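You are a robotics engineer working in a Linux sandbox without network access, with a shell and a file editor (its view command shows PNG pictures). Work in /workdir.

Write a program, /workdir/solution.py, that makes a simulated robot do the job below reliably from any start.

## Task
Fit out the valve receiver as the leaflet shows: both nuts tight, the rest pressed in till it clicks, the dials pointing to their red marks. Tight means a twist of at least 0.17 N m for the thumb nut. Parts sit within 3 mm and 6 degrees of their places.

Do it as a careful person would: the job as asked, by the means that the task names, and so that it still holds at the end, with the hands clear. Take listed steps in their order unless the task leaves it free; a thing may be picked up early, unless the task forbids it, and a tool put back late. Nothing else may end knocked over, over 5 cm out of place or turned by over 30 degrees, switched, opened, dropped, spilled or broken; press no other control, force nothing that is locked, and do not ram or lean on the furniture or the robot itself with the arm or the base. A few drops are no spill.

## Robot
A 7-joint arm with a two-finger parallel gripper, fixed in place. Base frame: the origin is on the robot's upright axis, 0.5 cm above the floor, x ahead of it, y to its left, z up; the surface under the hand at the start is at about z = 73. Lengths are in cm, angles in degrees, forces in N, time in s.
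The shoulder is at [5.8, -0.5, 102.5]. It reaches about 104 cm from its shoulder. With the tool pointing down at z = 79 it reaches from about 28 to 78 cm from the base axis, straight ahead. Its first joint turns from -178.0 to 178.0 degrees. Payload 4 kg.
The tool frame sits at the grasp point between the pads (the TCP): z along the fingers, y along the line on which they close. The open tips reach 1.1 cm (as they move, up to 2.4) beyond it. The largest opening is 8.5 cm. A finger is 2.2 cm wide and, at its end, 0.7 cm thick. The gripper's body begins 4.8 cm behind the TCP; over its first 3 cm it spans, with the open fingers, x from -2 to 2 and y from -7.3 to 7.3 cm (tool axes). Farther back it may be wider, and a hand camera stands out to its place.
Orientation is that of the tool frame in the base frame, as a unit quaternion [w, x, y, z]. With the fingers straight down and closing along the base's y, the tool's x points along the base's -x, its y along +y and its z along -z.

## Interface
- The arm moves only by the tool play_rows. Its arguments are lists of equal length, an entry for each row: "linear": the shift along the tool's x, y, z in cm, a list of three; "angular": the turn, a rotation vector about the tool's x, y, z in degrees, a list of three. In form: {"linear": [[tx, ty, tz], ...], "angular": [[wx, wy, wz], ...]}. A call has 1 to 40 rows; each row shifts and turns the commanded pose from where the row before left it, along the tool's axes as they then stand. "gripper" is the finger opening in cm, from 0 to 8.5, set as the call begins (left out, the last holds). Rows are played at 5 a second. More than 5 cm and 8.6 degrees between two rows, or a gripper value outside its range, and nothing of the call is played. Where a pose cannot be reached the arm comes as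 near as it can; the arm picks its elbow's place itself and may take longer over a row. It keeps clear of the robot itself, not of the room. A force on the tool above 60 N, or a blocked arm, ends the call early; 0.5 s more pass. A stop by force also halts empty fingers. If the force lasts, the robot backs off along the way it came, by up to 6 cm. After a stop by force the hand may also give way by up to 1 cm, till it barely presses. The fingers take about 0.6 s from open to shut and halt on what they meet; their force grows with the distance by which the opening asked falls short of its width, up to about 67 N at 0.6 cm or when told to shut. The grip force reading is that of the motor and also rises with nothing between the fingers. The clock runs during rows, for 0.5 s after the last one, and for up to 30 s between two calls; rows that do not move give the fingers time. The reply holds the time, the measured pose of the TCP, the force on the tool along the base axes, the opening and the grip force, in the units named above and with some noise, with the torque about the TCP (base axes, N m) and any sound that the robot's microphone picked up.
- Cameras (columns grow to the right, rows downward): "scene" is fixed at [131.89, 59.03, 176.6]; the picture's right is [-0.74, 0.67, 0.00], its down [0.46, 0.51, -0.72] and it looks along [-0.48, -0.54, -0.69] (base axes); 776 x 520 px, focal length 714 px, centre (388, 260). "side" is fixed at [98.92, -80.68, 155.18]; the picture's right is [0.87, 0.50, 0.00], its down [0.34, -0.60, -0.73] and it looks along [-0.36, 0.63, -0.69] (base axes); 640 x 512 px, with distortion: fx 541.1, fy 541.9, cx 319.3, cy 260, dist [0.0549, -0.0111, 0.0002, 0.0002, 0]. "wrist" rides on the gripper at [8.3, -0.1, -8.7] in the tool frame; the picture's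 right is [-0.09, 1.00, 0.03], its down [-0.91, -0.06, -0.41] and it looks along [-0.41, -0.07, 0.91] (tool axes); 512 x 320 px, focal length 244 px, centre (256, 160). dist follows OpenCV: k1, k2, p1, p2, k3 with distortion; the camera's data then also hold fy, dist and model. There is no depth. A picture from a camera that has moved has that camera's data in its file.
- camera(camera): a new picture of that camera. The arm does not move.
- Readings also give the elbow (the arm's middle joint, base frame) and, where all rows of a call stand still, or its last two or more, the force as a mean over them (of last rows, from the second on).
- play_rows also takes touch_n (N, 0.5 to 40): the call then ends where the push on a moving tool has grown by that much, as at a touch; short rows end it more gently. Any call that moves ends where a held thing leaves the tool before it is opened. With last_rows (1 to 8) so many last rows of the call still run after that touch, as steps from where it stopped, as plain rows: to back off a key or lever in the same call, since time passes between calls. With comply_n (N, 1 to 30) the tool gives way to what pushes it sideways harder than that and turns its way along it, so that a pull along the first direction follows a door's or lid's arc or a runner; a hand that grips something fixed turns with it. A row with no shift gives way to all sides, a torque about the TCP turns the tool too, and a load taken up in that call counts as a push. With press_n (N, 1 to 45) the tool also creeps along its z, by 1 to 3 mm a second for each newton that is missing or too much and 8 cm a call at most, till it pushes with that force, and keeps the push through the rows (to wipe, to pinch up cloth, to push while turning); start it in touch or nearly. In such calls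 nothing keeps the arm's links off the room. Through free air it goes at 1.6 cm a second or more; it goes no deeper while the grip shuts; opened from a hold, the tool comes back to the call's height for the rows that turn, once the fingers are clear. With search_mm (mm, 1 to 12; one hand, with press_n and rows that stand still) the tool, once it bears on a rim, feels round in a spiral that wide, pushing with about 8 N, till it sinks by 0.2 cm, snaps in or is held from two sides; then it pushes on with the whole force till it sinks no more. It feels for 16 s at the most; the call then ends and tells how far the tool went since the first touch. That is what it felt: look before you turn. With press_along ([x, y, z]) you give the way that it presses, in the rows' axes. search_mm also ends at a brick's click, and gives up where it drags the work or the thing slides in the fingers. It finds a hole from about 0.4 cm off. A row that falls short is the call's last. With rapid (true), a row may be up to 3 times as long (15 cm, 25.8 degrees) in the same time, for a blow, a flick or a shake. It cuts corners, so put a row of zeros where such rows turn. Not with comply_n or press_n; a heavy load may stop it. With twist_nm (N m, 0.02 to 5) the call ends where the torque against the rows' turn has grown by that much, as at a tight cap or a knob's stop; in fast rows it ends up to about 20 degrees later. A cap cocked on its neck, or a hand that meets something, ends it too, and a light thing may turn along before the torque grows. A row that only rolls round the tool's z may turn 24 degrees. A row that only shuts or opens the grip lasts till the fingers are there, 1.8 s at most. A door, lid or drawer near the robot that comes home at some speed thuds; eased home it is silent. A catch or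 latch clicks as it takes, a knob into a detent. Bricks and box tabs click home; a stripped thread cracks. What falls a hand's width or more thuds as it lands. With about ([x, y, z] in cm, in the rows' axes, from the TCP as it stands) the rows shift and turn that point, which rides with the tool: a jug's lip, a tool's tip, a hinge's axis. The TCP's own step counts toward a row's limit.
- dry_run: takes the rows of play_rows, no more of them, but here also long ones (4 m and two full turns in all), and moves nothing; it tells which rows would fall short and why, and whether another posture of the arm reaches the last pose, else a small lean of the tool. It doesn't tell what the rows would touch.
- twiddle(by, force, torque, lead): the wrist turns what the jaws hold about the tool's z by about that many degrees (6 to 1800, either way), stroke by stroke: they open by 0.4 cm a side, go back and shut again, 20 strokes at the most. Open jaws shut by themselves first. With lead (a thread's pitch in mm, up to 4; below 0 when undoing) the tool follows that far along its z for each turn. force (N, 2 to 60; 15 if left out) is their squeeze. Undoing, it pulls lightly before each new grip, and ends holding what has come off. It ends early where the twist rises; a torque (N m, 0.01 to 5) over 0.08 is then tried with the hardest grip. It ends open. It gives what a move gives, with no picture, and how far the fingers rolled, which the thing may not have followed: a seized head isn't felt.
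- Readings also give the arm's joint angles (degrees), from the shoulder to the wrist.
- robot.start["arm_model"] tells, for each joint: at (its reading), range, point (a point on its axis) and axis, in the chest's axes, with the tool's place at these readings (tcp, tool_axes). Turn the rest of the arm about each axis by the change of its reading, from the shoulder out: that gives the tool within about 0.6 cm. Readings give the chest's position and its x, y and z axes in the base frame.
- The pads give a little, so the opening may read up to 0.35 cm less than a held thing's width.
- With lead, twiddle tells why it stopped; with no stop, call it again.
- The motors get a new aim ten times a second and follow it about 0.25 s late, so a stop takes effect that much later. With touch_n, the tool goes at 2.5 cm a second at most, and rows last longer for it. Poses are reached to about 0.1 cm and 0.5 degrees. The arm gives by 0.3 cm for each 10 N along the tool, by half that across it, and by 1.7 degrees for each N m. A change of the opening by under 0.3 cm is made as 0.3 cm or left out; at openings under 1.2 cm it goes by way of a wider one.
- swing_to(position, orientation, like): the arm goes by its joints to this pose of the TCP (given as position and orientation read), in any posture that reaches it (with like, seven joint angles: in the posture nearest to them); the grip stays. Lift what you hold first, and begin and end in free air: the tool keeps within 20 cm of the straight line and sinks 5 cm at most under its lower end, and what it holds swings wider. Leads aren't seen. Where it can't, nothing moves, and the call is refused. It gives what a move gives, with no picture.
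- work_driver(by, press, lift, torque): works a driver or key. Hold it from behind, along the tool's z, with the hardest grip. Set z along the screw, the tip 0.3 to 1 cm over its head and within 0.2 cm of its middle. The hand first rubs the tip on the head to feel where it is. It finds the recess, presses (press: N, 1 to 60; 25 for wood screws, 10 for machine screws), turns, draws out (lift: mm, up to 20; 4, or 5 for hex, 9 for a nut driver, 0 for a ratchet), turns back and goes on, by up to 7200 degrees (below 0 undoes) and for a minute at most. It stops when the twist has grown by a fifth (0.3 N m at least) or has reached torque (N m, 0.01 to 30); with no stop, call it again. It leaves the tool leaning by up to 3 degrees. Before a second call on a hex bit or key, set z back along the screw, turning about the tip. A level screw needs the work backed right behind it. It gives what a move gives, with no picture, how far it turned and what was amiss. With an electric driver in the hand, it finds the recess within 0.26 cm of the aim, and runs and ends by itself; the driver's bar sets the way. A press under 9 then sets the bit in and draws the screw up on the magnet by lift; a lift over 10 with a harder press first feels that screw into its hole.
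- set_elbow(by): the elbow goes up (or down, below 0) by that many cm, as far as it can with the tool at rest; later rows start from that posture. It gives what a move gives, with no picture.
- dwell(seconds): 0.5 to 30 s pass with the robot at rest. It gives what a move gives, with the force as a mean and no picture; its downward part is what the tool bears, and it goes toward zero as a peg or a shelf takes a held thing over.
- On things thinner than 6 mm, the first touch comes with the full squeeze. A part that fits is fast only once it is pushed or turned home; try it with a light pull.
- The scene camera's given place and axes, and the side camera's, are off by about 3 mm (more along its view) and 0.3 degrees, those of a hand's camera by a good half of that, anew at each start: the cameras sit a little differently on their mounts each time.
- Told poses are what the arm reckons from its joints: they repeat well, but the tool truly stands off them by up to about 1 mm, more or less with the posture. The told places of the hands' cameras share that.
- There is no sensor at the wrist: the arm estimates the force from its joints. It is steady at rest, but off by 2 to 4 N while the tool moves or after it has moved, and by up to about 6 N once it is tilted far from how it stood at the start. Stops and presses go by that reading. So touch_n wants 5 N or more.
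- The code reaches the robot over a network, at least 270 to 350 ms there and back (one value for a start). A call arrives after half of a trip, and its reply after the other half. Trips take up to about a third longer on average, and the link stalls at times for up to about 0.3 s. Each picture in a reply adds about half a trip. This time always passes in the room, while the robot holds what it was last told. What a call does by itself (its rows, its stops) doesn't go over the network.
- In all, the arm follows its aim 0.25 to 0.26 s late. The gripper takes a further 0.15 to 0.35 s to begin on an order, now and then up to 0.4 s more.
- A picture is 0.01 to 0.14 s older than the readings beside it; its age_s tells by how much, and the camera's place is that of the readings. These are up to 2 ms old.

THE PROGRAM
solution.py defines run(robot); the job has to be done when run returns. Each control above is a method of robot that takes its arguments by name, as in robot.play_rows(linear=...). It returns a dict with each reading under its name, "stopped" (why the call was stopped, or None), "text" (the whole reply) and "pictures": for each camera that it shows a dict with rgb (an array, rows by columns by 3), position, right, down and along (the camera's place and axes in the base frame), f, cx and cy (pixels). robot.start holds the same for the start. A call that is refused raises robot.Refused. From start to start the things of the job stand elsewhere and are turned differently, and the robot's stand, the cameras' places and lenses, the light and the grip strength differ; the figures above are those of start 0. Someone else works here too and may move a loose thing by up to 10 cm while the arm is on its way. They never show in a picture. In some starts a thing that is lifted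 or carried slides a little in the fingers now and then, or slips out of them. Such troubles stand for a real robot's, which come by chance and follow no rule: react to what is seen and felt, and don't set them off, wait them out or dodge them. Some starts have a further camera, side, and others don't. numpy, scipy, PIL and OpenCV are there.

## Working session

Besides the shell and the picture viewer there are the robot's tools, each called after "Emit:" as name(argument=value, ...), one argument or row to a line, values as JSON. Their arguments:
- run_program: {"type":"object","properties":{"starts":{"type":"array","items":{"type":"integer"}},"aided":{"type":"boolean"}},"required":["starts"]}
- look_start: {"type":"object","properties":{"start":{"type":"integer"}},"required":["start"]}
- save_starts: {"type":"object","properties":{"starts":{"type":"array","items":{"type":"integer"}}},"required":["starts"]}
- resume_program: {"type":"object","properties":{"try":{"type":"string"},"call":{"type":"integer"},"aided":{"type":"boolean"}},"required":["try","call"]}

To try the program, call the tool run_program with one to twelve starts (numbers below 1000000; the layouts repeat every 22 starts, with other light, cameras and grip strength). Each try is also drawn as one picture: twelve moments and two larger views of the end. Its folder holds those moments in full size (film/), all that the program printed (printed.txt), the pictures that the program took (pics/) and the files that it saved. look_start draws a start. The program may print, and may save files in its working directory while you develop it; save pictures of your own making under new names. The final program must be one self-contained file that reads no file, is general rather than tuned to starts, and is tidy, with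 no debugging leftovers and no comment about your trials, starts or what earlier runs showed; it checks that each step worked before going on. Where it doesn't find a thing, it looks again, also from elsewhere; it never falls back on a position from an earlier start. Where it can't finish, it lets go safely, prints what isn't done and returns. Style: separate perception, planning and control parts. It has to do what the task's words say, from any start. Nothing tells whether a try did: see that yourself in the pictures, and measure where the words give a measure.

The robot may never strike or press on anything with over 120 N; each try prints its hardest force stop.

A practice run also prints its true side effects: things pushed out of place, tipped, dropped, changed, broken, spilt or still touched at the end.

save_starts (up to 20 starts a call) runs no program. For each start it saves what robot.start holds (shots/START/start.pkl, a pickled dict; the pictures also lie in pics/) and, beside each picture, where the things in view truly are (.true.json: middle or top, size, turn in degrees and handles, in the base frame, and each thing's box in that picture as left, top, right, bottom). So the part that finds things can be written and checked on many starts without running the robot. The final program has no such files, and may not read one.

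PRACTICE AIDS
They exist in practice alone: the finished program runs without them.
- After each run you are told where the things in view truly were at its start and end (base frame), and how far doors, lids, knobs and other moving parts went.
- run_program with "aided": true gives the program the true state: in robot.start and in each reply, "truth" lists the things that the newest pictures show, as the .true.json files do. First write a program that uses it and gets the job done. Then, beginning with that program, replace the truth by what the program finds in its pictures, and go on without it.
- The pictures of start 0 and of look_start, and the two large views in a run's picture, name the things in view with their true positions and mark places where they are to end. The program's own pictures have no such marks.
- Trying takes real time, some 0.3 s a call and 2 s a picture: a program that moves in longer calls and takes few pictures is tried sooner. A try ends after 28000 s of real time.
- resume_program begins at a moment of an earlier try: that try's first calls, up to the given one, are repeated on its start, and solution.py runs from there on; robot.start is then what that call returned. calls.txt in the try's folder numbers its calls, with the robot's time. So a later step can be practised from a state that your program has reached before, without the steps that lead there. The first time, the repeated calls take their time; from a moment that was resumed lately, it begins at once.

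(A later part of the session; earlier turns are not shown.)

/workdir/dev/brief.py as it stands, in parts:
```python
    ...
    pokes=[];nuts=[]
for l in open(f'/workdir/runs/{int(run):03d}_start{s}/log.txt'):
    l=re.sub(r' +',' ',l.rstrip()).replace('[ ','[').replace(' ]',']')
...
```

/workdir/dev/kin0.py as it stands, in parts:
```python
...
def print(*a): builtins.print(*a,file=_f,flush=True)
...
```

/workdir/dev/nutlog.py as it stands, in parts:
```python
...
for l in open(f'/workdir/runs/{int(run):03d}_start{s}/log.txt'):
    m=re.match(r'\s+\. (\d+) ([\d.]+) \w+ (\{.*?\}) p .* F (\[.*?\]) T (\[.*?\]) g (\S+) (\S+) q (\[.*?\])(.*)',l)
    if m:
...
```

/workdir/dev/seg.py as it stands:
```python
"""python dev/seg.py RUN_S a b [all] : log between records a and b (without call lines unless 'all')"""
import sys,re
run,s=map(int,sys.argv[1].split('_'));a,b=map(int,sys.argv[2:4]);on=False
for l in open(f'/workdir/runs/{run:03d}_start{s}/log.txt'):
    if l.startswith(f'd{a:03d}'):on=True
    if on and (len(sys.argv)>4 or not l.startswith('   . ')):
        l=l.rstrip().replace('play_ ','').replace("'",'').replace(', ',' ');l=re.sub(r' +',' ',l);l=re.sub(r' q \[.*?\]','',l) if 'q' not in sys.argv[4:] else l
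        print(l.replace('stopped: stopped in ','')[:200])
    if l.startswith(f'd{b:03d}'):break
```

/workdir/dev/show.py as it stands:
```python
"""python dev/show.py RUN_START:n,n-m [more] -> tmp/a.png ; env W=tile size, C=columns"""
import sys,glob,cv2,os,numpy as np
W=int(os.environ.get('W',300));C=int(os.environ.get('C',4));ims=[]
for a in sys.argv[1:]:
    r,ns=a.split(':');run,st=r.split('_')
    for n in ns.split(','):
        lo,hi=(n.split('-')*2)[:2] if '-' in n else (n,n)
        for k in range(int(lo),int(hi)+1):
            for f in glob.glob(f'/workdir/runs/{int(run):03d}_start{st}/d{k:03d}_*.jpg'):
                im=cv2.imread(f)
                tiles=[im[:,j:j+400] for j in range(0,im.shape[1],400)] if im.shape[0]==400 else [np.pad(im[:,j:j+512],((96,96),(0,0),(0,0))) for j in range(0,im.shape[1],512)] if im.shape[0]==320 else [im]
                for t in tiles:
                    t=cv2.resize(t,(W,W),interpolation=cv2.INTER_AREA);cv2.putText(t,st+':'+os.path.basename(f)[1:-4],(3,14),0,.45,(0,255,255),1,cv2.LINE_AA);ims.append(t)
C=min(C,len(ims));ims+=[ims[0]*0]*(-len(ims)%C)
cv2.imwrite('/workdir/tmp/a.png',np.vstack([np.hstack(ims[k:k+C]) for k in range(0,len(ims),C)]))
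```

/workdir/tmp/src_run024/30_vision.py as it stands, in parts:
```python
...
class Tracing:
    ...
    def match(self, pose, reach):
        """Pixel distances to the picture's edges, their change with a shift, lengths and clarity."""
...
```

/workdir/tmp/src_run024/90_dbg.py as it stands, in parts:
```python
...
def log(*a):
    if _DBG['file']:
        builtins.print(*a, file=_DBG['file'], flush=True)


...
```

Emit:
run_program(
  starts=[71,72,74,76,77,78,81,82,84,85,86,87],
  aided=true,
)

```text
start 71: the program ran to its end; ended at 2341 s after 1021 calls; force stops 0; side effects: none; picture: runs/024_start71/film.png
truly, at the start (base frame, cm): receiver cabinet middle [61.6, -32.4, 77.9], turned 15.0 degrees; iron transformer middle [55.0, -0.1, 76.4], turned 74.0 degrees; red valve middle [62.6, -57.1, 76.0], turned 41.0 degrees; gold valve middle [46.2, -52.2, 78.6], turned -91.0 degrees; silver valve middle [51.2, -46.3, 75.9], turned 137.0 degrees; green tuning coil middle [52.2, -57.9, 78.0], turned 84.0 degrees; orange tuning coil middle [55.0, -53.2, 75.1], turned -155.0 degrees; plug-in condenser middle [39.9, -60.7, 74.9], turned -65.0 degrees; plug-in condenser middle [71.4, -50.4, 74.3], turned 77.0 degrees; tuning dial middle [65.4, -10.1, 75.4], turned -65.0 degrees; tuning dial middle [63.1, 2.6, 75.4], turned 37.0 degrees; pilot light middle [62.5, -67.9, 74.4], turned -52.0 degrees; thumb nut middle [58.7, -11.0, 75.3], turned 18.0 degrees; thumb nut middle [58.5, -7.0, 75.3], turned 20.0 degrees; loudspeaker horn middle [50.5, -7.3, 79.8], turned 174.0 degrees; receiver leaflet middle [32.2, -27.9, 86.9], turned 84.0 degrees
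truly, at the end (base frame, cm): receiver cabinet middle [61.7, -32.3, 77.9], turned 13.0 degrees; iron transformer middle [72.5, -29.7, 81.6], turned -167.0 degrees; red valve middle [55.7, -28.8, 83.8], turned -167.0 degrees; gold valve middle [60.6, -27.8, 83.8], turned -77.0 degrees; silver valve middle [65.7, -26.4, 83.8], turned -167.0 degrees; green tuning coil middle [49.8, -29.3, 83.3], turned 14.0 degrees; orange tuning coil middle [50.7, -32.9, 82.7], turned 13.0 degrees; plug-in condenser middle [64.1, -31.1, 81.5], turned 14.0 degrees; plug-in condenser middle [59.0, -32.3, 81.5], turned 13.0 degrees; tuning dial middle [64.3, -35.9, 80.9], turned 14.0 degrees; tuning dial middle [57.9, -37.4, 80.9], turned 14.0 degrees; pilot light middle [69.2, -34.7, 81.6], turned 11.0 degrees; thumb nut middle [71.5, -25.1, 80.9], turned 168.0 degrees; thumb nut middle [73.7, -34.2, 80.9], turned -112.0 degrees; loudspeaker horn middle [51.9, -39.4, 85.3], turned 14.0 degrees; receiver leaflet middle [32.2, -27.9, 86.9], turned 84.0 degrees

start 72: the program ran to its end; ended at 2120 s after 921 calls; force stops 0; side effects: none; picture: runs/024_start72/film.png
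truly, at the start (base frame, cm): receiver cabinet middle [45.2, 47.0, 78.2], turned 136.0 degrees; iron transformer middle [20.8, 61.7, 76.8], turned 150.0 degrees; red valve middle [58.1, 31.4, 78.9], turned 36.0 degrees; gold valve middle [54.8, 7.8, 75.6], turned 20.0 degrees; silver valve middle [52.4, 27.0, 78.9], turned -129.0 degrees; green tuning coil middle [65.1, 24.2, 78.4], turned 138.0 degrees; orange tuning coil middle [69.9, 19.1, 75.0], turned -130.0 degrees; plug-in condenser middle [52.9, 22.2, 75.5], turned -10.0 degrees; plug-in condenser middle [74.5, 29.7, 75.5], turned 7.0 degrees; tuning dial middle [34.8, 61.6, 75.8], turned 150.0 degrees; tuning dial middle [15.9, 76.9, 75.1], turned -150.0 degrees; pilot light middle [62.1, 35.4, 76.6], turned 130.0 degrees; thumb nut middle [29.8, 44.6, 75.6], turned 116.0 degrees; thumb nut middle [27.9, 60.5, 75.6], turned -149.0 degrees; loudspeaker horn middle [23.8, 52.9, 80.1], turned -132.0 degrees; receiver leaflet middle [28.3, 27.3, 87.3], turned 138.0 degrees
truly, at the end (base frame, cm): receiver cabinet middle [45.6, 47.3, 78.2], turned 136.0 degrees; iron transformer middle [37.6, 55.0, 81.9], turned 137.0 degrees; red valve middle [46.1, 40.5, 84.1], turned 136.0 degrees; gold valve middle [42.4, 44.0, 84.1], turned -134.0 degrees; silver valve middle [38.8, 47.5, 84.1], turned -134.0 degrees; green tuning coil middle [49.6, 35.9, 83.6], turned -43.0 degrees; orange tuning coil middle [52.2, 38.6, 83.1], turned 137.0 degrees; plug-in condenser middle [47.1, 45.2, 81.9], turned 137.0 degrees; plug-in condenser middle [43.4, 48.7, 81.9], turned 137.0 degrees; tuning dial middle [47.2, 51.5, 81.2], turned 136.0 degrees; tuning dial middle [52.0, 47.0, 81.2], turned 136.0 degrees; pilot light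 middle [43.6, 54.9, 82.0], turned 153.0 degrees; thumb nut middle [40.8, 58.4, 81.2], turned 52.0 degrees; thumb nut middle [34.4, 51.6, 81.2], turned 148.0 degrees; loudspeaker horn middle [56.9, 43.1, 85.6], turned 137.0 degrees; teal project board middle [43.7, 44.1, 76.4], turned 138.0 degrees

start 74: the program ran to its end; ended at 1999 s after 866 calls; force stops 0; side effects: none; picture: runs/024_start74/film.png
truly, at the start (base frame, cm): receiver cabinet middle [67.6, 12.4, 78.6], turned 88.0 degrees; iron transformer middle [58.7, 42.4, 77.0], turned -83.0 degrees; red valve middle [51.7, -23.2, 76.1], turned -73.0 degrees; gold valve middle [49.4, -12.2, 75.8], turned 125.0 degrees; silver valve middle [75.5, -16.7, 76.5], turned 53.0 degrees; green tuning coil middle [65.4, -19.1, 78.8], turned 91.0 degrees; orange tuning coil middle [77.8, -24.1, 75.4], turned 94.0 degrees; plug-in condenser middle [65.7, -13.7, 75.6], turned 99.0 degrees; plug-in condenser middle [60.3, -10.5, 75.6], turned 148.0 degrees; tuning dial middle [71.5, 32.6, 76.0], turned -118.0 degrees; tuning dial middle [70.7, 45.0, 76.0], turned -170.0 degrees; pilot light middle [68.1, -20.5, 75.6], turned -125.0 degrees; thumb nut middle [54.1, 18.2, 75.8], turned 80.0 degrees; thumb nut middle [46.9, 41.1, 75.0], turned -8.0 degrees; loudspeaker horn middle [57.0, 33.8, 80.6], turned -179.0 degrees; receiver leaflet middle [42.1, 11.5, 87.4], turned 91.0 degrees
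truly, at the end (base frame, cm): receiver cabinet middle [67.7, 12.4, 78.6], turned 88.0 degrees; iron transformer middle [68.2, 24.3, 82.5], turned -92.0 degrees; red valve middle [62.6, 7.1, 84.9], turned -92.0 degrees; gold valve middle [62.8, 12.5, 84.9], turned -92.0 degrees; silver valve middle [62.9, 17.9, 84.9], turned 178.0 degrees; green tuning coil middle [61.5, 1.1, 84.3], turned 89.0 degrees; orange tuning coil middle [65.4, 1.0, 83.7], turned 89.0 degrees; plug-in condenser middle [67.1, 9.6, 82.4], turned 87.0 degrees; plug-in condenser middle [67.2, 15.2, 82.4], turned 88.0 degrees; tuning dial middle [72.1, 14.0, 81.8], turned 88.0 degrees; tuning dial middle [71.9, 7.1, 81.8], turned 89.0 degrees; pilot light middle [72.3, 19.4, 82.5], turned 50.0 degrees; thumb nut middle [73.0, 24.1, 81.7], turned 57.0 degrees; thumb nut middle [63.1, 24.4, 81.7], turned 27.0 degrees; loudspeaker horn middle [72.3, 0.4, 86.5], turned 89.0 degrees; teal project board middle [64.7, 12.0, 76.6], turned 91.0 degrees

start 76: the program ran to its end; ended at 2242 s after 935 calls; force stops 0; side effects: none; picture: runs/024_start76/film.png
truly, at the start (base frame, cm): receiver cabinet middle [60.3, -6.0, 78.5], turned 93.0 degrees; iron transformer middle [42.7, 24.6, 76.9], turned -79.0 degrees; red valve middle [59.9, -43.4, 75.7], turned -50.0 degrees; gold valve middle [51.8, -43.1, 76.1], turned 6.0 degrees; silver valve middle [48.6, -36.7, 76.3], turned -118.0 degrees; green tuning coil middle [59.8, -36.7, 78.6], turned 96.0 degrees; orange tuning coil middle [59.4, -23.3, 75.6], turned -37.0 degrees; plug-in condenser middle [70.7, -41.4, 74.8], turned -83.0 degrees; plug-in condenser middle [70.4, -38.3, 75.6], turned 3.0 degrees; tuning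 dial middle [65.8, 14.1, 76.0], turned -166.0 degrees; tuning dial middle [56.2, 26.4, 76.0], turned -177.0 degrees; pilot light middle [57.8, -30.3, 75.6], turned -102.0 degrees; thumb nut middle [48.4, 0.6, 75.8], turned 24.0 degrees; thumb nut middle [60.3, 31.1, 75.0], turned -21.0 degrees; loudspeaker horn middle [48.0, 13.8, 80.4], turned -174.0 degrees; receiver leaflet middle [34.4, -8.9, 87.4], turned 96.0 degrees
truly, at the end (base frame, cm): receiver cabinet middle [60.7, -5.9, 78.5], turned 93.0 degrees; iron transformer middle [60.2, 5.5, 82.3], turned 92.0 degrees; red valve middle [56.2, -11.4, 84.6], turned -87.0 degrees; gold valve middle [55.9, -6.1, 84.6], turned -87.0 degrees; silver valve middle [55.6, -0.9, 84.5], turned 93.0 degrees; green tuning coil middle [55.5, -17.3, 84.0], turned -87.0 degrees; orange tuning coil middle [59.3, -17.1, 83.4], turned -87.0 degrees; plug-in condenser middle [60.0, -3.3, 82.2], turned 93.0 degrees; plug-in condenser middle [60.2, -8.6, 82.2], turned 93.0 degrees; tuning dial middle [64.8, -4.0, 81.5], turned 92.0 degrees; tuning dial middle [65.1, -10.7, 81.5], turned 93.0 degrees; pilot light middle [64.5, 1.2, 82.3], turned -78.0 degrees; thumb nut middle [64.9, 5.8, 81.5], turned -168.0 degrees; thumb nut middle [55.3, 5.3, 81.5], turned 102.0 degrees; loudspeaker horn middle [66.0, -17.2, 86.1], turned 92.0 degrees; teal project board middle [57.2, -6.9, 76.5], turned 96.0 degrees

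start 77: the program ran to its end; ended at 2264 s after 966 calls; force stops 0; side effects: none; picture: runs/024_start77/film.png
truly, at the start (base frame, cm): receiver cabinet middle [67.4, -3.0, 77.7], turned -12.0 degrees; iron transformer middle [55.1, 30.9, 76.1], turned 78.0 degrees; red valve middle [49.4, -48.7, 74.9], turned 119.0 degrees; gold valve middle [66.3, -31.4, 75.6], turned -54.0 degrees; silver valve middle [53.4, -22.0, 75.7], turned -39.0 degrees; green tuning coil middle [55.7, -33.5, 77.9], turned 86.0 degrees; orange tuning coil middle [44.9, -30.8, 74.8], turned 175.0 degrees; plug-in condenser middle [59.4, -32.0, 74.8], turned 155.0 degrees; plug-in condenser middle [68.1, -38.8, 74.4], turned -12.0 degrees; tuning dial middle [70.0, 18.0, 75.1], turned 156.0 degrees; tuning dial middle [66.4, 27.3, 75.1], turned 136.0 degrees; pilot light middle [62.6, -24.3, 74.8], turned -49.0 degrees; thumb nut middle [63.8, 10.6, 75.0], turned -39.0 degrees; thumb nut middle [64.4, 31.9, 75.0], turned 69.0 degrees; loudspeaker horn middle [59.4, 18.8, 77.3], turned -100.0 degrees; receiver leaflet middle [35.4, -0.6, 86.5], turned 86.0 degrees
truly, at the end (base frame, cm): receiver cabinet middle [67.6, -2.8, 77.7], turned -11.0 degrees; iron transformer middle [79.3, -5.0, 81.7], turned -11.0 degrees; red valve middle [63.2, 3.0, 84.1], turned 169.0 degrees; gold valve middle [68.5, 2.0, 84.1], turned 79.0 degrees; silver valve middle [73.9, 1.1, 84.1], turned -101.0 degrees; green tuning coil middle [57.3, 5.2, 83.5], turned 169.0 degrees; orange tuning coil middle [56.6, 1.3, 82.9], turned 169.0 degrees; plug-in condenser middle [70.4, -2.7, 81.6], turned -12.0 degrees; plug-in condenser middle [64.9, -1.7, 81.6], turned -11.0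 degrees; tuning dial middle [68.5, -7.4, 80.9], turned -11.0 degrees; tuning dial middle [61.7, -6.1, 80.9], turned -11.0 degrees; pilot light middle [73.8, -8.4, 81.7], turned -156.0 degrees; thumb nut middle [80.2, -0.1, 80.9], turned -99.0 degrees; thumb nut middle [78.4, -9.9, 80.9], turned -74.0 degrees; loudspeaker horn middle [54.9, -5.5, 85.7], turned -11.0 degrees; receiver leaflet middle [35.4, -0.6, 86.5], turned 86.0 degrees

start 78: the simulator could not run this start; take another

start 81: the program ran to its end; ended at 2196 s after 934 calls; force stops 0; side effects: none; picture: runs/024_start81/film.png
truly, at the start (base frame, cm): receiver cabinet middle [61.1, 28.8, 78.1], turned 21.0 degrees; iron transformer middle [38.0, 47.8, 76.6], turned -44.0 degrees; red valve middle [69.1, -1.9, 76.2], turned 58.0 degrees; gold valve middle [67.8, 4.3, 78.8], turned -51.0 degrees; silver valve middle [63.8, 7.5, 78.8], turned 43.0 degrees; green tuning coil middle [76.0, 4.5, 78.3], turned -52.0 degrees; orange tuning coil middle [70.6, 7.7, 75.4], turned -52.0 degrees; plug-in condenser middle [75.9, 10.1, 75.3], turned -73.0 degrees; plug-in condenser middle [80.0, 21.3, 74.6], turned -33.0 degrees; tuning dial middle [52.4, 45.3, 75.7], turned -176.0 degrees; tuning dial middle [37.3, 61.2, 75.0], turned -165.0 degrees; pilot light middle [83.6, 10.2, 75.4], turned 8.0 degrees; thumb nut middle [50.9, 50.5, 75.5], turned 27.0 degrees; thumb nut middle [46.5, 53.6, 75.5], turned -91.0 degrees; loudspeaker horn middle [39.4, 39.0, 80.0], turned -141.0 degrees; receiver leaflet middle [41.1, 11.9, 87.2], turned 130.0 degrees
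truly, at the end (base frame, cm): receiver cabinet middle [59.7, 30.2, 78.1], turned 9.0 degrees; iron transformer middle [70.8, 31.8, 81.8], turned 9.0 degrees; red valve middle [54.0, 34.0, 84.0], turned -81.0 degrees; gold valve middle [59.0, 34.9, 84.1], turned -81.0 degrees; silver valve middle [64.2, 35.7, 84.1], turned -171.0 degrees; green tuning coil middle [48.2, 34.0, 83.5], turned -171.0 degrees; orange tuning coil middle [48.8, 30.4, 82.9], turned -172.0 degrees; plug-in condenser middle [57.1, 30.3, 81.7], turned -171.0 degrees; plug-in condenser middle [62.2, 31.1, 81.7], turned -172.0 degrees; tuning dial middle [62.0, 26.4, 81.1], turned 8.0 degrees; tuning dial middle [55.6, 25.4, 81.1], turned 8.0 degrees; pilot light middle [66.9, 27.2, 81.9], turned -124.0 degrees; thumb nut middle [71.4, 27.3, 81.1], turned -93.0 degrees; thumb nut middle [70.0, 36.5, 81.1], turned 76.0 degrees; loudspeaker horn middle [49.4, 23.9, 85.5], turned 9.0 degrees; receiver leaflet middle [41.1, 11.9, 87.2], turned 130.0 degrees

start 82: the program ran to its end; ended at 2527 s after 1056 calls; force stops 0; side effects: none; picture: runs/024_start82/film.png
truly, at the start (base frame, cm): receiver cabinet middle [72.1, -13.6, 76.9], turned 163.0 degrees; iron transformer middle [58.3, 15.3, 75.5], turned -99.0 degrees; red valve middle [54.6, -32.5, 75.1], turned 16.0 degrees; gold valve middle [50.2, -37.2, 77.7], turned -99.0 degrees; silver valve middle [51.7, -49.5, 74.5], turned 86.0 degrees; green tuning coil middle [56.3, -42.7, 77.2], turned 86.0 degrees; orange tuning coil middle [61.9, -45.0, 76.6], turned -132.0 degrees; plug-in condenser middle [44.8, -38.8, 73.7], turned -94.0 degrees; plug-in condenser middle [68.0, -31.7, 74.2], turned -73.0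 degrees; tuning dial middle [68.0, 2.1, 74.6], turned 57.0 degrees; tuning dial middle [67.8, 23.8, 73.9], turned 117.0 degrees; pilot light middle [61.2, -37.8, 74.3], turned 150.0 degrees; thumb nut middle [58.4, 2.5, 74.4], turned 130.0 degrees; thumb nut middle [61.1, 8.0, 74.4], turned 1.0 degrees; loudspeaker horn middle [53.3, 7.4, 78.9], turned 176.0 degrees; receiver leaflet middle [35.9, -11.7, 86.1], turned 86.0 degrees
truly, at the end (base frame, cm): receiver cabinet middle [72.8, -14.1, 76.9], turned 161.0 degrees; iron transformer middle [62.5, -10.4, 81.0], turned -19.0 degrees; red valve middle [76.4, -20.2, 82.6], turned 71.0 degrees; gold valve middle [71.5, -18.4, 82.8], turned 161.0 degrees; silver valve middle [66.7, -16.8, 83.0], turned 161.0 degrees; green tuning coil middle [81.4, -22.8, 81.9], turned 161.0 degrees; orange tuning coil middle [82.5, -19.3, 81.3], turned 161.0 degrees; plug-in condenser middle [75.2, -15.4, 80.4], turned 161.0 degrees; plug-in condenser middle [70.3, -13.8, 80.6], turned 161.0 degrees; tuning dial middle [72.7, -9.7, 79.9], turned 157.0 degrees; tuning dial middle [78.8, -11.8, 79.6], turned 161.0 degrees; pilot light middle [68.0, -8.0, 80.8], turned 171.0 degrees; thumb nut middle [60.9, -14.8, 80.3], turned -124.0 degrees; thumb nut middle [63.9, -6.1, 80.2], turned -174.0 degrees; loudspeaker horn middle [85.1, -13.3, 83.8], turned 161.0 degrees; teal project board middle [58.4, -13.7, 75.2], turned 86.0 degrees

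start 84: the program ran to its end; ended at 2296 s after 998 calls; force stops 0; side effects: none; picture: runs/024_start84/film.png
truly, at the start (base frame, cm): receiver cabinet middle [65.4, -6.9, 78.4], turned 154.0 degrees; iron transformer middle [50.4, 19.1, 76.8], turned 104.0 degrees; red valve middle [47.7, -38.6, 76.3], turned -154.0 degrees; gold valve middle [67.7, -36.1, 76.3], turned 15.0 degrees; silver valve middle [50.7, -30.8, 79.1], turned 93.0 degrees; green tuning coil middle [59.7, -40.1, 78.4], turned -76.0 degrees; orange tuning coil middle [60.9, -31.5, 75.4], turned -178.0 degrees; plug-in condenser middle [49.4, -49.0, 74.6], turned 70.0 degrees; plug-in condenser middle [64.6, -48.1, 75.0], turned 69.0 degrees; tuning dial middle [63.7, 13.0, 75.8], turned 143.0 degrees; tuning dial middle [62.0, 19.4, 75.8], turned 85.0 degrees; pilot light middle [66.4, -32.0, 75.4], turned 152.0 degrees; thumb nut middle [55.4, 11.1, 75.6], turned 5.0 degrees; thumb nut middle [62.3, 26.3, 74.8], turned 102.0 degrees; loudspeaker horn middle [48.4, 10.3, 80.4], turned -177.0 degrees; receiver leaflet middle [34.1, -12.5, 87.2], turned 93.0 degrees
truly, at the end (base frame, cm): receiver cabinet middle [65.6, -6.0, 78.4], turned 153.0 degrees; iron transformer middle [55.1, -0.6, 82.3], turned -27.0 degrees; red valve middle [68.2, -12.9, 84.7], turned 153.0 degrees; gold valve middle [63.3, -10.4, 84.7], turned -117.0 degrees; silver valve middle [58.5, -7.9, 84.7], turned 63.0 degrees; green tuning coil middle [73.1, -16.6, 84.1], turned 154.0 degrees; orange tuning coil middle [74.9, -13.0, 83.5], turned 154.0 degrees; plug-in condenser middle [62.8, -5.3, 82.2], turned -27.0 degrees; plug-in condenser middle [67.8, -7.8, 82.2], turned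 153.0 degrees; tuning dial middle [66.0, -1.3, 81.5], turned 153.0 degrees; tuning dial middle [72.2, -4.5, 81.5], turned 153.0 degrees; pilot light middle [61.2, 1.1, 82.4], turned 62.0 degrees; thumb nut middle [52.8, -5.0, 81.5], turned 158.0 degrees; thumb nut middle [57.3, 3.8, 81.5], turned -7.0 degrees; loudspeaker horn middle [78.4, -7.1, 86.2], turned 153.0 degrees; teal project board middle [56.7, -11.2, 76.4], turned 93.0 degrees

start 85: the program ran to its end; ended at 4027 s after 1888 calls; force stops 0; side effects: wireless silver valve on the floor; picture: runs/024_start85/film.png
truly, at the start (base frame, cm): receiver cabinet middle [67.5, -7.3, 78.7], turned -87.0 degrees; iron transformer middle [55.5, 21.9, 77.1], turned 94.0 degrees; red valve middle [37.5, -45.3, 75.9], turned 45.0 degrees; gold valve middle [34.6, -35.1, 75.9], turned -110.0 degrees; silver valve middle [71.9, -33.0, 76.2], turned 105.0 degrees; green tuning coil middle [58.2, -38.8, 78.9], turned 90.0 degrees; orange tuning coil middle [58.7, -45.5, 75.4], turned -155.0 degrees; plug-in condenser middle [57.5, -24.9, 75.8], turned 169.0 degrees; plug-in condenser middle [70.5, -43.4, 75.2], turned 62.0 degrees; tuning dial middle [70.8, 12.6, 75.9], turned -67.0 degrees; tuning dial middle [62.1, 15.6, 76.2], turned -64.0 degrees; pilot light middle [65.5, -36.6, 75.8], turned -94.0 degrees; thumb nut middle [48.7, -1.4, 76.0], turned -111.0 degrees; thumb nut middle [60.5, 33.9, 75.2], turned 104.0 degrees; loudspeaker horn middle [51.2, 13.4, 80.7], turned 180.0 degrees; receiver leaflet middle [35.6, -8.2, 87.6], turned 90.0 degrees
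truly, at the end (base frame, cm): receiver cabinet middle [67.6, -7.3, 78.7], turned -87.0 degrees; iron transformer middle [68.3, -18.9, 82.6], turned -86.0 degrees; red valve middle [72.2, -1.7, 84.9], turned -177.0 degrees; gold valve middle [72.6, -7.0, 84.9], turned -177.0 degrees; silver valve middle [152.1, -57.3, 2.4], turned -175.0 degrees; green tuning coil middle [70.5, -33.1, 75.6], turned 91.0 degrees; orange tuning coil middle [68.9, 4.0, 83.7], turned 94.0 degrees; plug-in condenser middle [68.0, -4.6, 82.5], turned 93.0 degrees; plug-in condenser middle [68.3, -10.0, 82.5], turned 93.0 degrees; tuning dial middle [63.0, -2.5, 81.8], turned -86.0 degrees; tuning dial middle [63.4, -9.3, 81.8], turned -87.0 degrees; pilot light middle [63.7, -14.5, 82.6], turned 5.0 degrees; thumb nut middle [63.4, -19.2, 81.8], turned 26.0 degrees; thumb nut middle [73.1, -18.7, 81.8], turned -117.0 degrees; loudspeaker horn middle [62.1, 4.0, 86.4], turned -85.0 degrees; teal project board middle [58.2, -8.2, 76.7], turned 90.0 degrees
The green coil is not done: it is nowhere to be seen.
The silver valve is not done: it is nowhere to be seen.

start 86: the program ran to its end; ended at 2843 s after 1355 calls; force stops 0; side effects: wireless red valve broken; picture: runs/024_start86/film.png
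truly, at the start (base frame, cm): receiver cabinet middle [77.8, 4.1, 77.1], turned 114.0 degrees; iron transformer middle [57.4, 40.1, 75.9], turned -80.0 degrees; red valve middle [41.7, -18.4, 74.7], turned 146.0 degrees; gold valve middle [71.2, -24.5, 75.2], turned -58.0 degrees; silver valve middle [48.5, -9.0, 75.5], turned 163.0 degrees; green tuning coil middle [57.6, -17.5, 77.4], turned 76.0 degrees; orange tuning coil middle [45.9, -23.0, 74.3], turned -96.0 degrees; plug-in condenser middle [72.0, -16.9, 73.8], turned 14.0 degrees; plug-in condenser middle [55.8, -10.7, 74.5], turned -111.0 degrees; tuning dial middle [68.1, 30.0, 74.9], turned 130.0 degrees; tuning dial middle [65.1, 50.6, 74.2], turned -122.0 degrees; pilot light middle [63.9, -27.0, 73.8], turned -122.0 degrees; thumb nut middle [58.9, 34.3, 74.7], turned -30.0 degrees; thumb nut middle [43.6, 44.3, 74.0], turned -155.0 degrees; loudspeaker horn middle [52.8, 31.4, 79.4], turned 179.0 degrees; receiver leaflet middle [36.5, 11.1, 86.4], turned 90.0 degrees
truly, at the end (base frame, cm): receiver cabinet middle [78.2, 4.2, 77.1], turned 114.0 degrees; iron transformer middle [73.7, 14.8, 81.1], turned 114.0 degrees; red valve middle [-44.5, -815.2, -6003.1], turned 117.0 degrees; gold valve middle [74.1, 2.3, 83.4], turned -156.0 degrees; silver valve middle [71.9, 7.1, 83.5], turned 114.0 degrees; green tuning coil middle [77.6, -8.2, 82.7], turned -66.0 degrees; orange tuning coil middle [81.1, -6.7, 82.0], turned 114.0 degrees; plug-in condenser middle [76.7, 6.5, 80.9], turned 114.0 degrees; plug-in condenser middle [78.9, 1.6, 80.8], turned 114.0 degrees; tuning dial middle [81.5, 7.5, 80.1], turned 114.0 degrees; tuning dial middle [84.1, 1.4, 80.0], turned 113.0 degrees; pilot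 light middle [79.4, 12.2, 81.0], turned -139.0 degrees; thumb nut middle [69.3, 12.8, 80.5], turned 31.0 degrees; thumb nut middle [78.1, 16.7, 80.2], turned 141.0 degrees; loudspeaker horn middle [87.5, -4.4, 84.4], turned 113.0 degrees; teal project board middle [59.4, 10.1, 75.5], turned 89.0 degrees
The red valve is not done: it is nowhere to be seen.

start 87: the program ran to its end; ended at 2901 s after 1376 calls; force stops 0; side effects: wireless condenser1 on the floor; picture: runs/024_start87/film.png
truly, at the start (base frame, cm): receiver cabinet middle [55.9, 32.6, 78.5], turned 131.0 degrees; iron transformer middle [26.8, 48.0, 76.9], turned 149.0 degrees; red valve middle [79.1, 23.8, 75.7], turned 48.0 degrees; gold valve middle [82.3, -0.6, 75.7], turned -34.0 degrees; silver valve middle [73.0, 14.7, 76.5], turned -2.0 degrees; green tuning coil middle [72.5, 4.6, 78.5], turned -65.0 degrees; orange tuning coil middle [69.5, -7.4, 75.1], turned -146.0 degrees; plug-in condenser middle [74.6, -3.5, 74.8], turned 160.0 degrees; plug-in condenser middle [81.7, 14.2, 75.6], turned 140.0 degrees; tuning dial middle [46.4, 51.6, 76.0], turned -43.0 degrees; tuning dial middle [31.8, 58.9, 75.6], turned -42.0 degrees; pilot light middle [41.9, 30.8, 75.6], turned 44.0 degrees; thumb nut middle [43.1, 45.6, 75.8], turned 102.0 degrees; thumb nut middle [33.2, 54.4, 75.8], turned -89.0 degrees; loudspeaker horn middle [35.0, 41.2, 80.5], turned -139.0 degrees; receiver leaflet middle [38.5, 12.9, 87.4], turned 130.0 degrees
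truly, at the end (base frame, cm): receiver cabinet middle [56.0, 32.6, 78.5], turned 131.0 degrees; iron transformer middle [48.4, 41.5, 82.4], turned -49.0 degrees; red valve middle [55.8, 25.4, 84.7], turned -49.0 degrees; gold valve middle [52.3, 29.4, 84.7], turned 41.0 degrees; silver valve middle [48.9, 33.5, 84.7], turned 131.0 degrees; green tuning coil middle [58.9, 20.2, 84.1], turned -49.0 degrees; orange tuning coil middle [61.9, 22.8, 83.6], turned 131.0 degrees; plug-in condenser middle [57.3, 30.2, 82.3], turned 131.0 degrees; plug-in condenser middle [119.4, 101.3, 1.3], turned 119.0 degrees; tuning dial middle [58.1, 36.7, 81.6], turned 131.0 degrees; tuning dial middle [62.5, 31.6, 81.6], turned 130.0 degrees; pilot light middle [54.6, 40.7, 82.4], turned -132.0 degrees; thumb nut middle [44.6, 38.3, 81.6], turned -22.0 degrees; thumb nut middle [52.0, 44.7, 81.6], turned -70.0 degrees; loudspeaker horn middle [67.3, 26.9, 86.3], turned 131.0 degrees; teal project board middle [54.5, 29.4, 76.5], turned 131.0 degrees
The condenser is not done: it is nowhere to be seen.
```

```bash
cd /workdir
python dev/brief.py 024_87 cond | cut -c1-250; python dev/brief.py 024_86 "red" | cut -c1-250;  python dev/brief.py 024_85 "silver|green|orange" | cut -c1-250
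```

```text
condenser#1 c351 t798: d031 q0.82; relay 5.9/14; L0.1;
condenser#2 c369 t850: HEARD thud, thud; d034s lost; d035s lost; d036s q0.53; d037 q0.90; relay 3.0/0; SLID; L0.2;
condenser#1 c480 t1062: d040 lost; d041s lost; d042s lost; REFUSED; !swing by rows; REFUSED; !swing by rows; d043s lost; TROUBLE it is nowhere to be seen;
condenser#5 c593 t1253: d044 q0.89; direct 2.8/44; S2.3/47; REFUSED; P1; P1; CLICK; d050
condenser#6 c630 t1348: d051s lost; d052s lost; d053s lost; TROUBLE it is nowhere to be seen;
condenser#11 c720 t1499: d054s lost; d055s lost; d056s lost; TROUBLE it is nowhere to be seen;
condenser#16 c809 t1648: d057s lost; d058s lost; d059s lost; TROUBLE it is nowhere to be seen;
condenser#21 c898 t1794: d060s lost; d061s lost; d062s lost; TROUBLE it is nowhere to be seen;
red valve#1 c831 t1807: d097 q0.85; direct 1.8/53; S1.1/29; HEARD crash; TROUBLE it slipped out of the fingers;
red valve#2 c854 t1862: d100s lost; d101s lost; REFUSED; !swing by rows; !aim failed True; !aim failed True; !aim failed True; d102s lost; TROUBLE it is nowhere to be seen;
red valve#7 c1008 t2198: d111s lost; d112s lost; d113s lost; TROUBLE it is nowhere to be seen;
red valve#12 c1113 t2382: d114s lost; d115s lost; d116s lost; TROUBLE it is nowhere to be seen;
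red valve#17 c1217 t2573: d117s lost; d118s lost; d119s lost; TROUBLE it is nowhere to be seen;
orange coil#1 c621 t1411: d075 q1.14; relay 4.9/5; L0.2;
orange coil#2 c645 t1471: d078 q1.10; direct 3.0/44; S2.4/48; P1; P1; CLICK12; d084
green coil#1 c680 t1549: d085 q0.96; direct 0.3/0; S0.3/1; TROUBLE it slipped out of the fingers;
green coil#2 c698 t1593: d088s lost; d089s q1.21; d090 q1.22; relay 5.3/50; L0.4; REFUSED; P1; P1; P1; P1; P1; P1; P1; P1; P1; P1; HEARD thud, thud;
green coil#5 c806 t1821: d104 lost; d105s lost; d106s lost; d107s lost; TROUBLE it is nowhere to be seen;
green coil#10 c926 t2046: d108s lost; d109s lost; d110s lost; TROUBLE it is nowhere to be seen;
green coil#15 c1032 t2252: d111s lost; d112s lost; d113s lost; TROUBLE it is nowhere to be seen;
green coil#20 c1138 t2458: d114s lost; d115s lost; d116s lost; TROUBLE it is nowhere to be seen;
silver valve#1 c1325 t2906: d130 lost; d131s lost; d132s lost; d133s lost; TROUBLE it is nowhere to be seen;
silver valve#6 c1449 t3143: d134s lost; d135s lost; d136s lost; TROUBLE it is nowhere to be seen;
silver valve#11 c1551 t3338: d137s lost; d138s lost; d139s lost; TROUBLE it is nowhere to be seen;
silver valve#16 c1653 t3534: d140s lost; d141s lost; d142s lost; TROUBLE it is nowhere to be seen;
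silver valve#21 c1756 t3731: d143s lost; d144s lost; d145s lost; TROUBLE it is nowhere to be seen;
```

```bash
cd /workdir; python dev/seg.py 024_87 353 373 all | cut -c1-215; python dev/seg.py 024_86 838 855 all | cut -c1-215
```

```text
(no output)
```

```bash
cd /workdir; W=300 C=5 python dev/show.py 24_87:31-33 24_86:97-99
```

```text
(no output)
```

View /workdir/tmp/a.png

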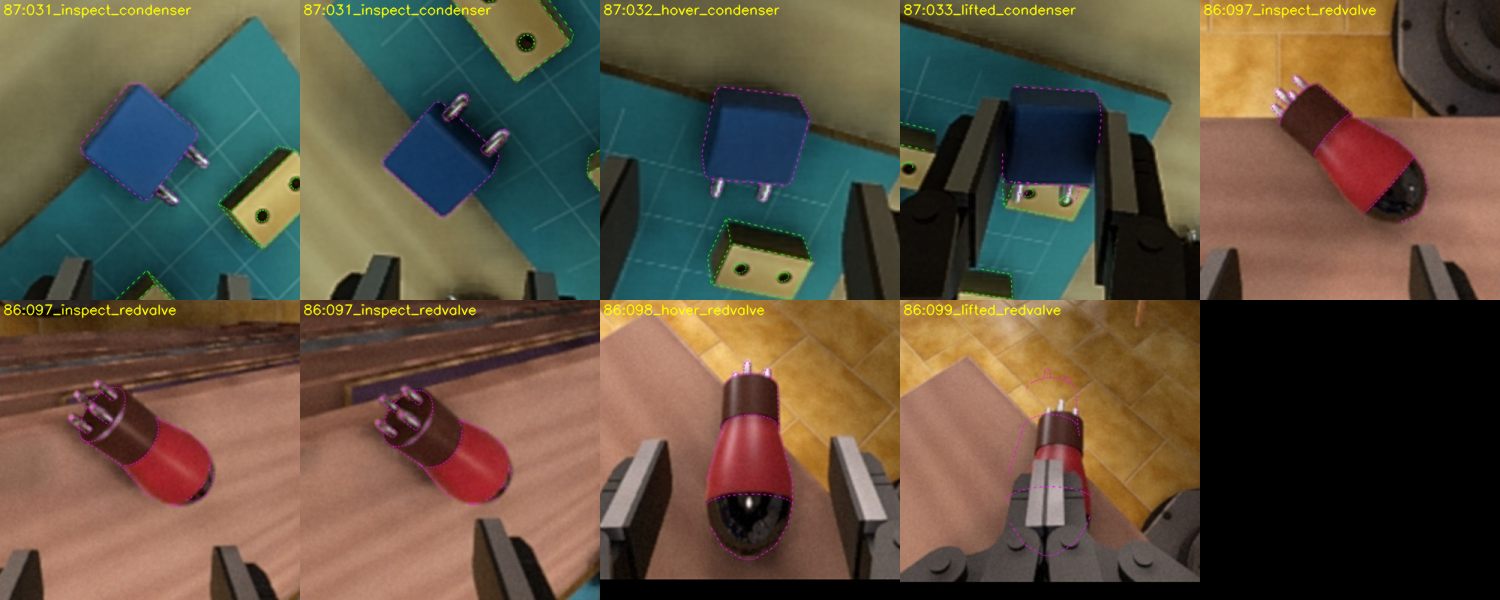

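```bash
cd /workdir; cat > dev/calls.py <<'E'
"""python dev/calls.py RUN_S a b : log lines between call numbers a and b"""
import sys,re
run,s=sys.argv[1].split('_');a,b=map(int,sys.argv[2:4]);n=0
for l in open(f'/workdir/runs/{int(run):03d}_start{s}/log.txt'):
    m=re.match(r'   \. (\d+) ',l)
    if m:n=int(m[1])
    if a<=n<=b:
        l=re.sub(r" T \[[^]]*\]|, 'stops so far': \d+|\{'stops so far': \d+\}|'",'',l.rstrip()).replace('play_ ','').replace('stopped: stopped','stopped');print(l[:210])
E
python dev/calls.py 24_87 359 374; echo; python dev/calls.py 24_86 843 855
```

```text
   . 359 822.2 {n: 2, d: [0.0, 0.0, 0.0], gripper: 5.0} p [80.03, 16.58, 81.24] F [-0.15, 0.55, -0.75] g 5.0 0.0 q [12, 68, 2, 34, -4, 67, -102]
   . 360 823.5 {n: 2, d: [-0.26, -0.54, -2.94]} p [80.03, 16.6, 84.25] F [0.1, -0.1, 0.0] g 5.0 0.1 q [12, 67, 2, 31, -4, 71, -103]
   . 361 831.9 swing {} p [81.04, 15.62, 86.85] F [0.6, -0.6, 0.0] g 5.0 0.0 q [16, 71, -1, 17, 12, 82, 43]
   . 362 835.1 {n: 6, d: [0.04, -1.48, 5.75], touch_n: 12} p [80.98, 15.75, 80.92] F [1.6, -0.7, 0.7] g 5.0 0.0 q [16, 72, -1, 26, 12, 73, 41]
hover shift [ 0.02 -0.07  0.  ]
d032_hover_condenser q 0.61 true-est [-0.02 -0.11  0.02] tilt 90/90 yaw 140.0/141
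   . 364 838.0 {n: 8, d: [-0.09, 0.12, 3.03], touch_n: 7} p [81.66, 15.22, 77.98] F [1.6, -1.0, 0.8] g 5.0 0.0 q [15, 76, -1, 22, 12, 72, 43]
   . 365 839.9 {n: 2, d: [0.0, 0.0, 0.0], gripper: 0.0} p [81.74, 15.24, 78.08] F [0.42, 0.04, 0.67] g 2.89 81.6 q [15, 76, -1, 22, 12, 72, 43]
width 2.89 for 3.2 arrived True
   . 366 842.1 {n: 7, d: [-0.0, 0.71, -2.92], touch_n: 25} p [81.71, 15.26, 81.06] F [-1.0, 0.4, -0.3] g 2.89 81.2 q [15, 75, -2, 20, 11, 76, 43]
hold q 0.03 [-0.01 -0.03 -0.01] [ 2.11 -0.84 -1.23] other 0.16 [-0.12 -0.03  0.18] [12.39 -6.43  4.23]
d033_lifted_condenser q 0.03 true-est [ 0.02 -0.12 -0.09] tilt 96/92 yaw 142.0/152
laying 0.1   [47.45 62.64 76.42] [ 0.    0.91 -0.42]
   . 368 845.2 {n: 3, d: [-0.44, 0.99, -5.93]} p [81.04, 15.15, 86.97] F [2.2, -0.6, -0.2] g 2.89 81.8 q [15, 71, -2, 16, 11, 83, 44]
   . 369 850.0 swing {} p [45.15, 62.58, 87.11] F [-0.8, -0.4, -0.1] g 0.0 64.9 q [66, 61, -2, 43, 24, 66, 105] {stopped: the held thing left the tool}
== condenser attempt 2 call 369 t 850 cpu 50 wall 1123
   . 370 851.3 {n: 2, d: [-1.18, 0.13, -2.76]} p [45.12, 62.54, 90.15] F [0.3, 0.0, -0.7] g 0.0 64.6 q [66, 59, -2, 41, 24, 70, 106] {heard: thud, thud}
   . 371 853.8 swing {} p [63.92, 38.4, 91.98] F [0.3, 1.1, -0.4] g 0.0 64.7 q [30, 56, -1, 40, -6, 78, 86]
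   . 372 855.9 {n: 2, d: [0.0, 0.0, 0.0], gripper: 8.5} p [63.91, 38.41, 92.0] F [0.24, 1.24, -0.52] g 8.53 0.0 q [30, 56, -1, 40, -6, 78, 86]
   . 374 859.4 swing {} p [65.62, 27.35, 91.14] F [-0.5, 1.5, 1.2] g 8.53 0.0 q [6, 48, -2, 72, -45, 59, 63]

   . 844 1835.4 {n: 2, d: [0.0, 0.0, 0.0], gripper: 5.3} p [27.98, -41.48, 79.54] F [-2.95, -0.08, -1.68] g 5.33 0.1 q [-70, 65, 2, 57, -14, 96, -106] 
   . 845 1837.8 {n: 4, d: [-0.01, 5.68, -6.98]} p [27.97, -41.5, 88.4] F [-3.0, 0.7, -1.8] g 5.33 0.0 q [-69, 58, 3, 54, -14, 105, -107] 
   . 846 1843.2 swing {} p [65.78, -45.99, 86.42] F [-2.7, -0.8, -0.5] g 5.33 0.1 q [-44, 50, 1, 83, -71, 19, -39] 
   . 847 1848.5 swing {} p [29.95, -31.73, 87.99] F [0.4, -1.4, 1.5] g 5.33 0.1 q [-19, 41, -1, 111, -127, -68, 28] 
   . 848 1852.9 {n: 9, d: [-7.09, 0.04, 5.4], touch_n: 12} p [29.89, -31.73, 79.07] F [-0.4, -0.2, 2.4] g 5.33 0.1 q [-18, 53, 1, 111, -123, -60, 18] 
hover shift [ 0.2   0.07 -0.01]
d098_hover_redvalve q 0.70 true-est [-0.14  0.06 -0.07] tilt 85/86 yaw 146.0/136
   . 850 1855.9 {n: 8, d: [-2.5, -0.17, 1.65], touch_n: 7} p [30.09, -31.75, 76.11] F [0.3, -1.4, 1.7] g 5.33 0.0 q [-17, 57, 2, 110, -122, -58, 16] 
   . 851 1857.7 {n: 2, d: [0.0, 0.0, 0.0], gripper: 0.0} p [30.11, -31.75, 76.13] F [0.61, -0.67, 2.11] g 3.35 73.5 q [-17, 57, 1, 109, -123, -58, 16] 
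width 3.35 for 3.5 arrived True
   . 852 1859.9 {n: 7, d: [2.39, 0.02, -1.81], touch_n: 25} p [30.14, -31.71, 79.1] F [0.4, -0.5, 0.2] g 3.41 0.1 q [-18, 53, 1, 110, -124, -60, 19] 
hold q -0.22 [0.05 0.05 0.01] [-0.17 -1.77  0.11] other 0.15 [-0.88  0.07 -0.12] [ -5.27 -16.81   2.57]
d099_lifted_redvalve q -0.24 true-est [-0.37  0.43 -3.07] tilt 84/84 yaw 141.0/134
seating 1.1 lean 29.0
   . 854 1861.7 {n: 4, d: [7.17, 0.06, -5.44]} p [30.17, -31.7, 79.7] F [-0.5, -0.6, 1.2] g 0.0 58.4 q [-18, 52, 1, 110, -124, -61, 19] {stopped in row 1: the held thing left the tool, heard: crash}
TROUBLE it slipped out of the fingers
== red valve attempt 2 call 854 t 1862 cpu 113 wall 2554
   . 855 1863.4 {n: 4, d: [7.17, 0.06, -5.44]} p [30.16, -31.7, 88.74] F [-1.0, -0.6, 1.3] g 0.0 58.9 q [-19, 40, -1, 110, -128, -69, 30] 
```

```bash
cd /workdir; python dev/calls.py 24_85 690 698 | cut -c1-170; echo ...; python dev/calls.py 24_85 735 808 | grep -v "^   \. \|^moment\|^board\|^hold q\|stuck" | cut -c1-170;  python dev/calls.py 24_85 797 807 | grep "^   \. " | cut -c1-190; W=250 C=6 python dev/show.py 24_85:90-104
```

```text
   . 690 1578.6 swing {} p [58.2, -38.74, 89.49] F [-0.7, 0.0, 0.6] g 3.2 0.0 q [-37, 54, -1, 48, 1, 78, 127]
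   . 691 1580.7 {n: 4, d: [0.03, -0.01, 3.02], touch_n: 12} p [58.18, -38.7, 86.43] F [-0.3, -0.2, 0.6] g 3.2 0.1 q [-37, 56, -1, 50, 1, 74, 127]
hover shift [-0.   -0.02 -0.  ]
d086_hover_greencoil q 0.64 true-est [ 0.01 -0.06 -0.11] tilt 0/0 yaw 90.0/-90
   . 693 1583.7 {n: 8, d: [-0.04, -0.0, 2.96], touch_n: 7} p [58.13, -38.69, 83.51] F [-0.3, 0.4, 0.1] g 3.2 0.2 q [-37, 57, -1, 53, 1, 69, 126]
   . 694 1585.3 {n: 2, d: [0.0, 0.0, 0.0], gripper: 0.0} p [58.14, -38.68, 83.51] F [-0.08, 0.53, 0.07] g 1.35 91.1 q [-37, 57, -1, 53, 1, 69, 126]
width 1.35 for 1.4 arrived True
   . 695 1587.5 {n: 7, d: [-0.01, 0.02, -3.0], touch_n: 25} p [58.2, -38.71, 86.61] F [-0.3, -0.4, -0.2] g 1.35 91.7 q [-37, 55, -2, 51, 1, 73, 126]
hold q 0.24 [-0.03 -0.   -0.02] [ 0.34 -0.72  0.1 ] other 0.26 [-0.08  0.01 -0.03] [0.39 0.02 0.01]
d087_lifted_greencoil q 0.25 true-est [-0.01  0.06 -0.13] tilt 1/1 yaw 90.0/-90
seating 0.3 lean 1.0
   . 697 1590.1 {n: 4, d: [-0.03, 0.05, -9.0]} p [58.17, -38.69, 95.52] F [-1.6, 0.1, -1.5] g 1.35 92.2 q [-37, 53, -2, 40, 1, 87, 126]
   . 698 1592.8 swing {} p [72.81, 0.61, 94.89] F [-0.7, 3.5, -0.3] g 0.0 69.4 q [-1, 58, -3, 30, 2, 92, 92] {stopped: the held thing left the tool}
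TROUBLE it slipped out of the fingers
== green coil attempt 2 call 698 t 1593 cpu 88 wall 2139
...
d089_search_greencoil q 1.21 true-est [0.09 0.15 0.01] tilt 91/90 yaw -95.0/86
refit 1.25 search 1.19
d090_inspect_greencoil q 1.22 true-est [ 0.1   0.07 -0.13] tilt 91/90 yaw -95.0/85
   relay 4.3 [ 64.71 -33.19  76.52] [-0.  0.  1.] True
plan relay 5.3 lean 50.0 [-0.75 -0.    1.96] 6.2 green coil back 0.0
hover shift [-0.04  0.05  0.01]
d091_hover_greencoil q 1.14 true-est [ 0.14  0.04 -0.13] tilt 91/90 yaw -95.0/-95
width 5.25 for 5.3 arrived True
d092_lifted_greencoil q 0.84 true-est [ 0.17  0.01 -0.18] tilt 91/93 yaw -94.0/-94
laying 0.4   [ 64.71 -33.19  76.52] [-0.  0.  1.]
d093_seat_greencoil q 0.39 true-est [ 0.21 -0.01 -0.23] tilt 2/2 yaw 90.0/91
d094_seat_greencoil q 0.31 true-est [ 0.26  0.05 -0.23] tilt 4/4 yaw 90.0/90
poke [0. 0. 0.] [0.08 0.04 0.14] [ 0.16 -0.03  0.1 ] elev 20
seen [-0.16 -0.03  0.15]
poke [-0.31  0.01  0.  ] [-0.15  0.02  0.11] [-0.05 -0.05  0.09] elev 20
seen [-0.27 -0.06  0.16]
poke [-0.28  0.02  0.  ] [-0.15  0.05  0.12] [-0.08 -0.01  0.1 ] elev 20
seen [-0.32 -0.01  0.15]
poke [-0.28  0.02  0.  ] [-0.16  0.1   0.12] [-0.06  0.02  0.1 ] elev 20
seen [-0.3   0.06  0.16]
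poke [-0.28 -0.01  0.  ] [-0.21 -0.    0.13] [-0.07 -0.09  0.09] elev 20
seen [-0.33 -0.08  0.16]
poke [-0.28  0.02  0.  ] [-0.23 -0.01  0.13] [-0.15 -0.05  0.11] elev 20
seen [-0.33 -0.04  0.15]
poke [-0.02  0.02  0.  ] [ 0.1  -0.02  0.1 ] [ 0.19 -0.08  0.11] elev 20
seen [-0.05 -0.01  0.15]
poke [-0.02  0.    0.  ] [ 0.09 -0.05  0.11] [ 0.18 -0.11  0.1 ] elev 20
seen [-0.05 -0.05  0.15]
poke [-0.52  0.01  0.  ] [-0.41  0.04  0.02] [-0.33 -0.03 -0.  ] elev 20
seen [-0.03  0.02  0.1 ]
poke [0.   0.03 0.  ] [ 0.15  0.07 -0.8 ] [ 0.15  0.07 -0.8 ] elev 20
NO CLICK [ 0.  0. -0.] [0. 0. 0.]
== green coil attempt 5 call 806 t 1821 cpu 104 wall 2466
   . 797 1800.6 {n: 18, d: [0.07, 0.05, -0.07], press_n: 14} p [62.87, -33.34, 81.65] F [-3.14, 1.85, 14.54] g 5.25 90.9 q [-56, 52, -16, 101, -106, 24, -31]
   . 799 1802.7 {n: 3, d: [-1.22, 0.02, -1.04]} p [62.65, -33.25, 82.12] F [-1.4, 0.7, -2.1] g 5.25 90.9 q [-56, 51, -17, 101, -102, 22, -36]
   . 800 1806.3 {n: 18, d: [1.61, -0.02, 0.9], touch_n: 11} p [62.31, -33.19, 81.58] F [0.1, 0.8, -0.1] g 5.25 91.3 q [-56, 51, -16, 102, -107, 24, -30] {stopped in row 14: the force on the 
   . 801 1810.8 {n: 18, d: [0.06, 0.05, -0.07], press_n: 14} p [62.35, -33.23, 81.54] F [-3.26, 1.78, 13.74] g 5.25 91.0 q [-55, 52, -15, 102, -110, 25, -28]
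   . 803 1813.0 {n: 3, d: [-1.22, 0.01, -1.04]} p [62.2, -33.16, 81.96] F [-0.4, 1.1, -1.6] g 5.25 90.8 q [-56, 51, -16, 102, -106, 23, -32]
   . 804 1817.4 {n: 18, d: [0.84, -0.07, 1.52], touch_n: 11} p [62.89, -33.16, 80.78] F [-0.6, 1.8, 6.9] g 5.25 91.0 q [-55, 52, -16, 101, -107, 23, -31]
   . 805 1819.5 {n: 2, d: [0.0, 0.0, 0.0], gripper: 7.1} p [62.88, -33.16, 80.78] F [0.37, 1.54, 0.36] g 7.16 0.1 q [-55, 52, -16, 101, -107, 23, -31]
   . 806 1820.9 {n: 3, d: [-2.25, 0.0, -1.98]} p [62.81, -33.26, 83.29] F [-0.9, 1.4, -1.7] g 7.16 0.0 q [-56, 50, -18, 101, -98, 21, -40] {heard: thud, thud}
   . 807 1822.5 {n: 3, d: [-4.46, 0.08, -4.01]} p [62.85, -33.2, 89.29] F [0.3, 0.3, -1.0] g 7.16 0.0 q [-54, 42, -15, 99, -82, 23, -61]
```

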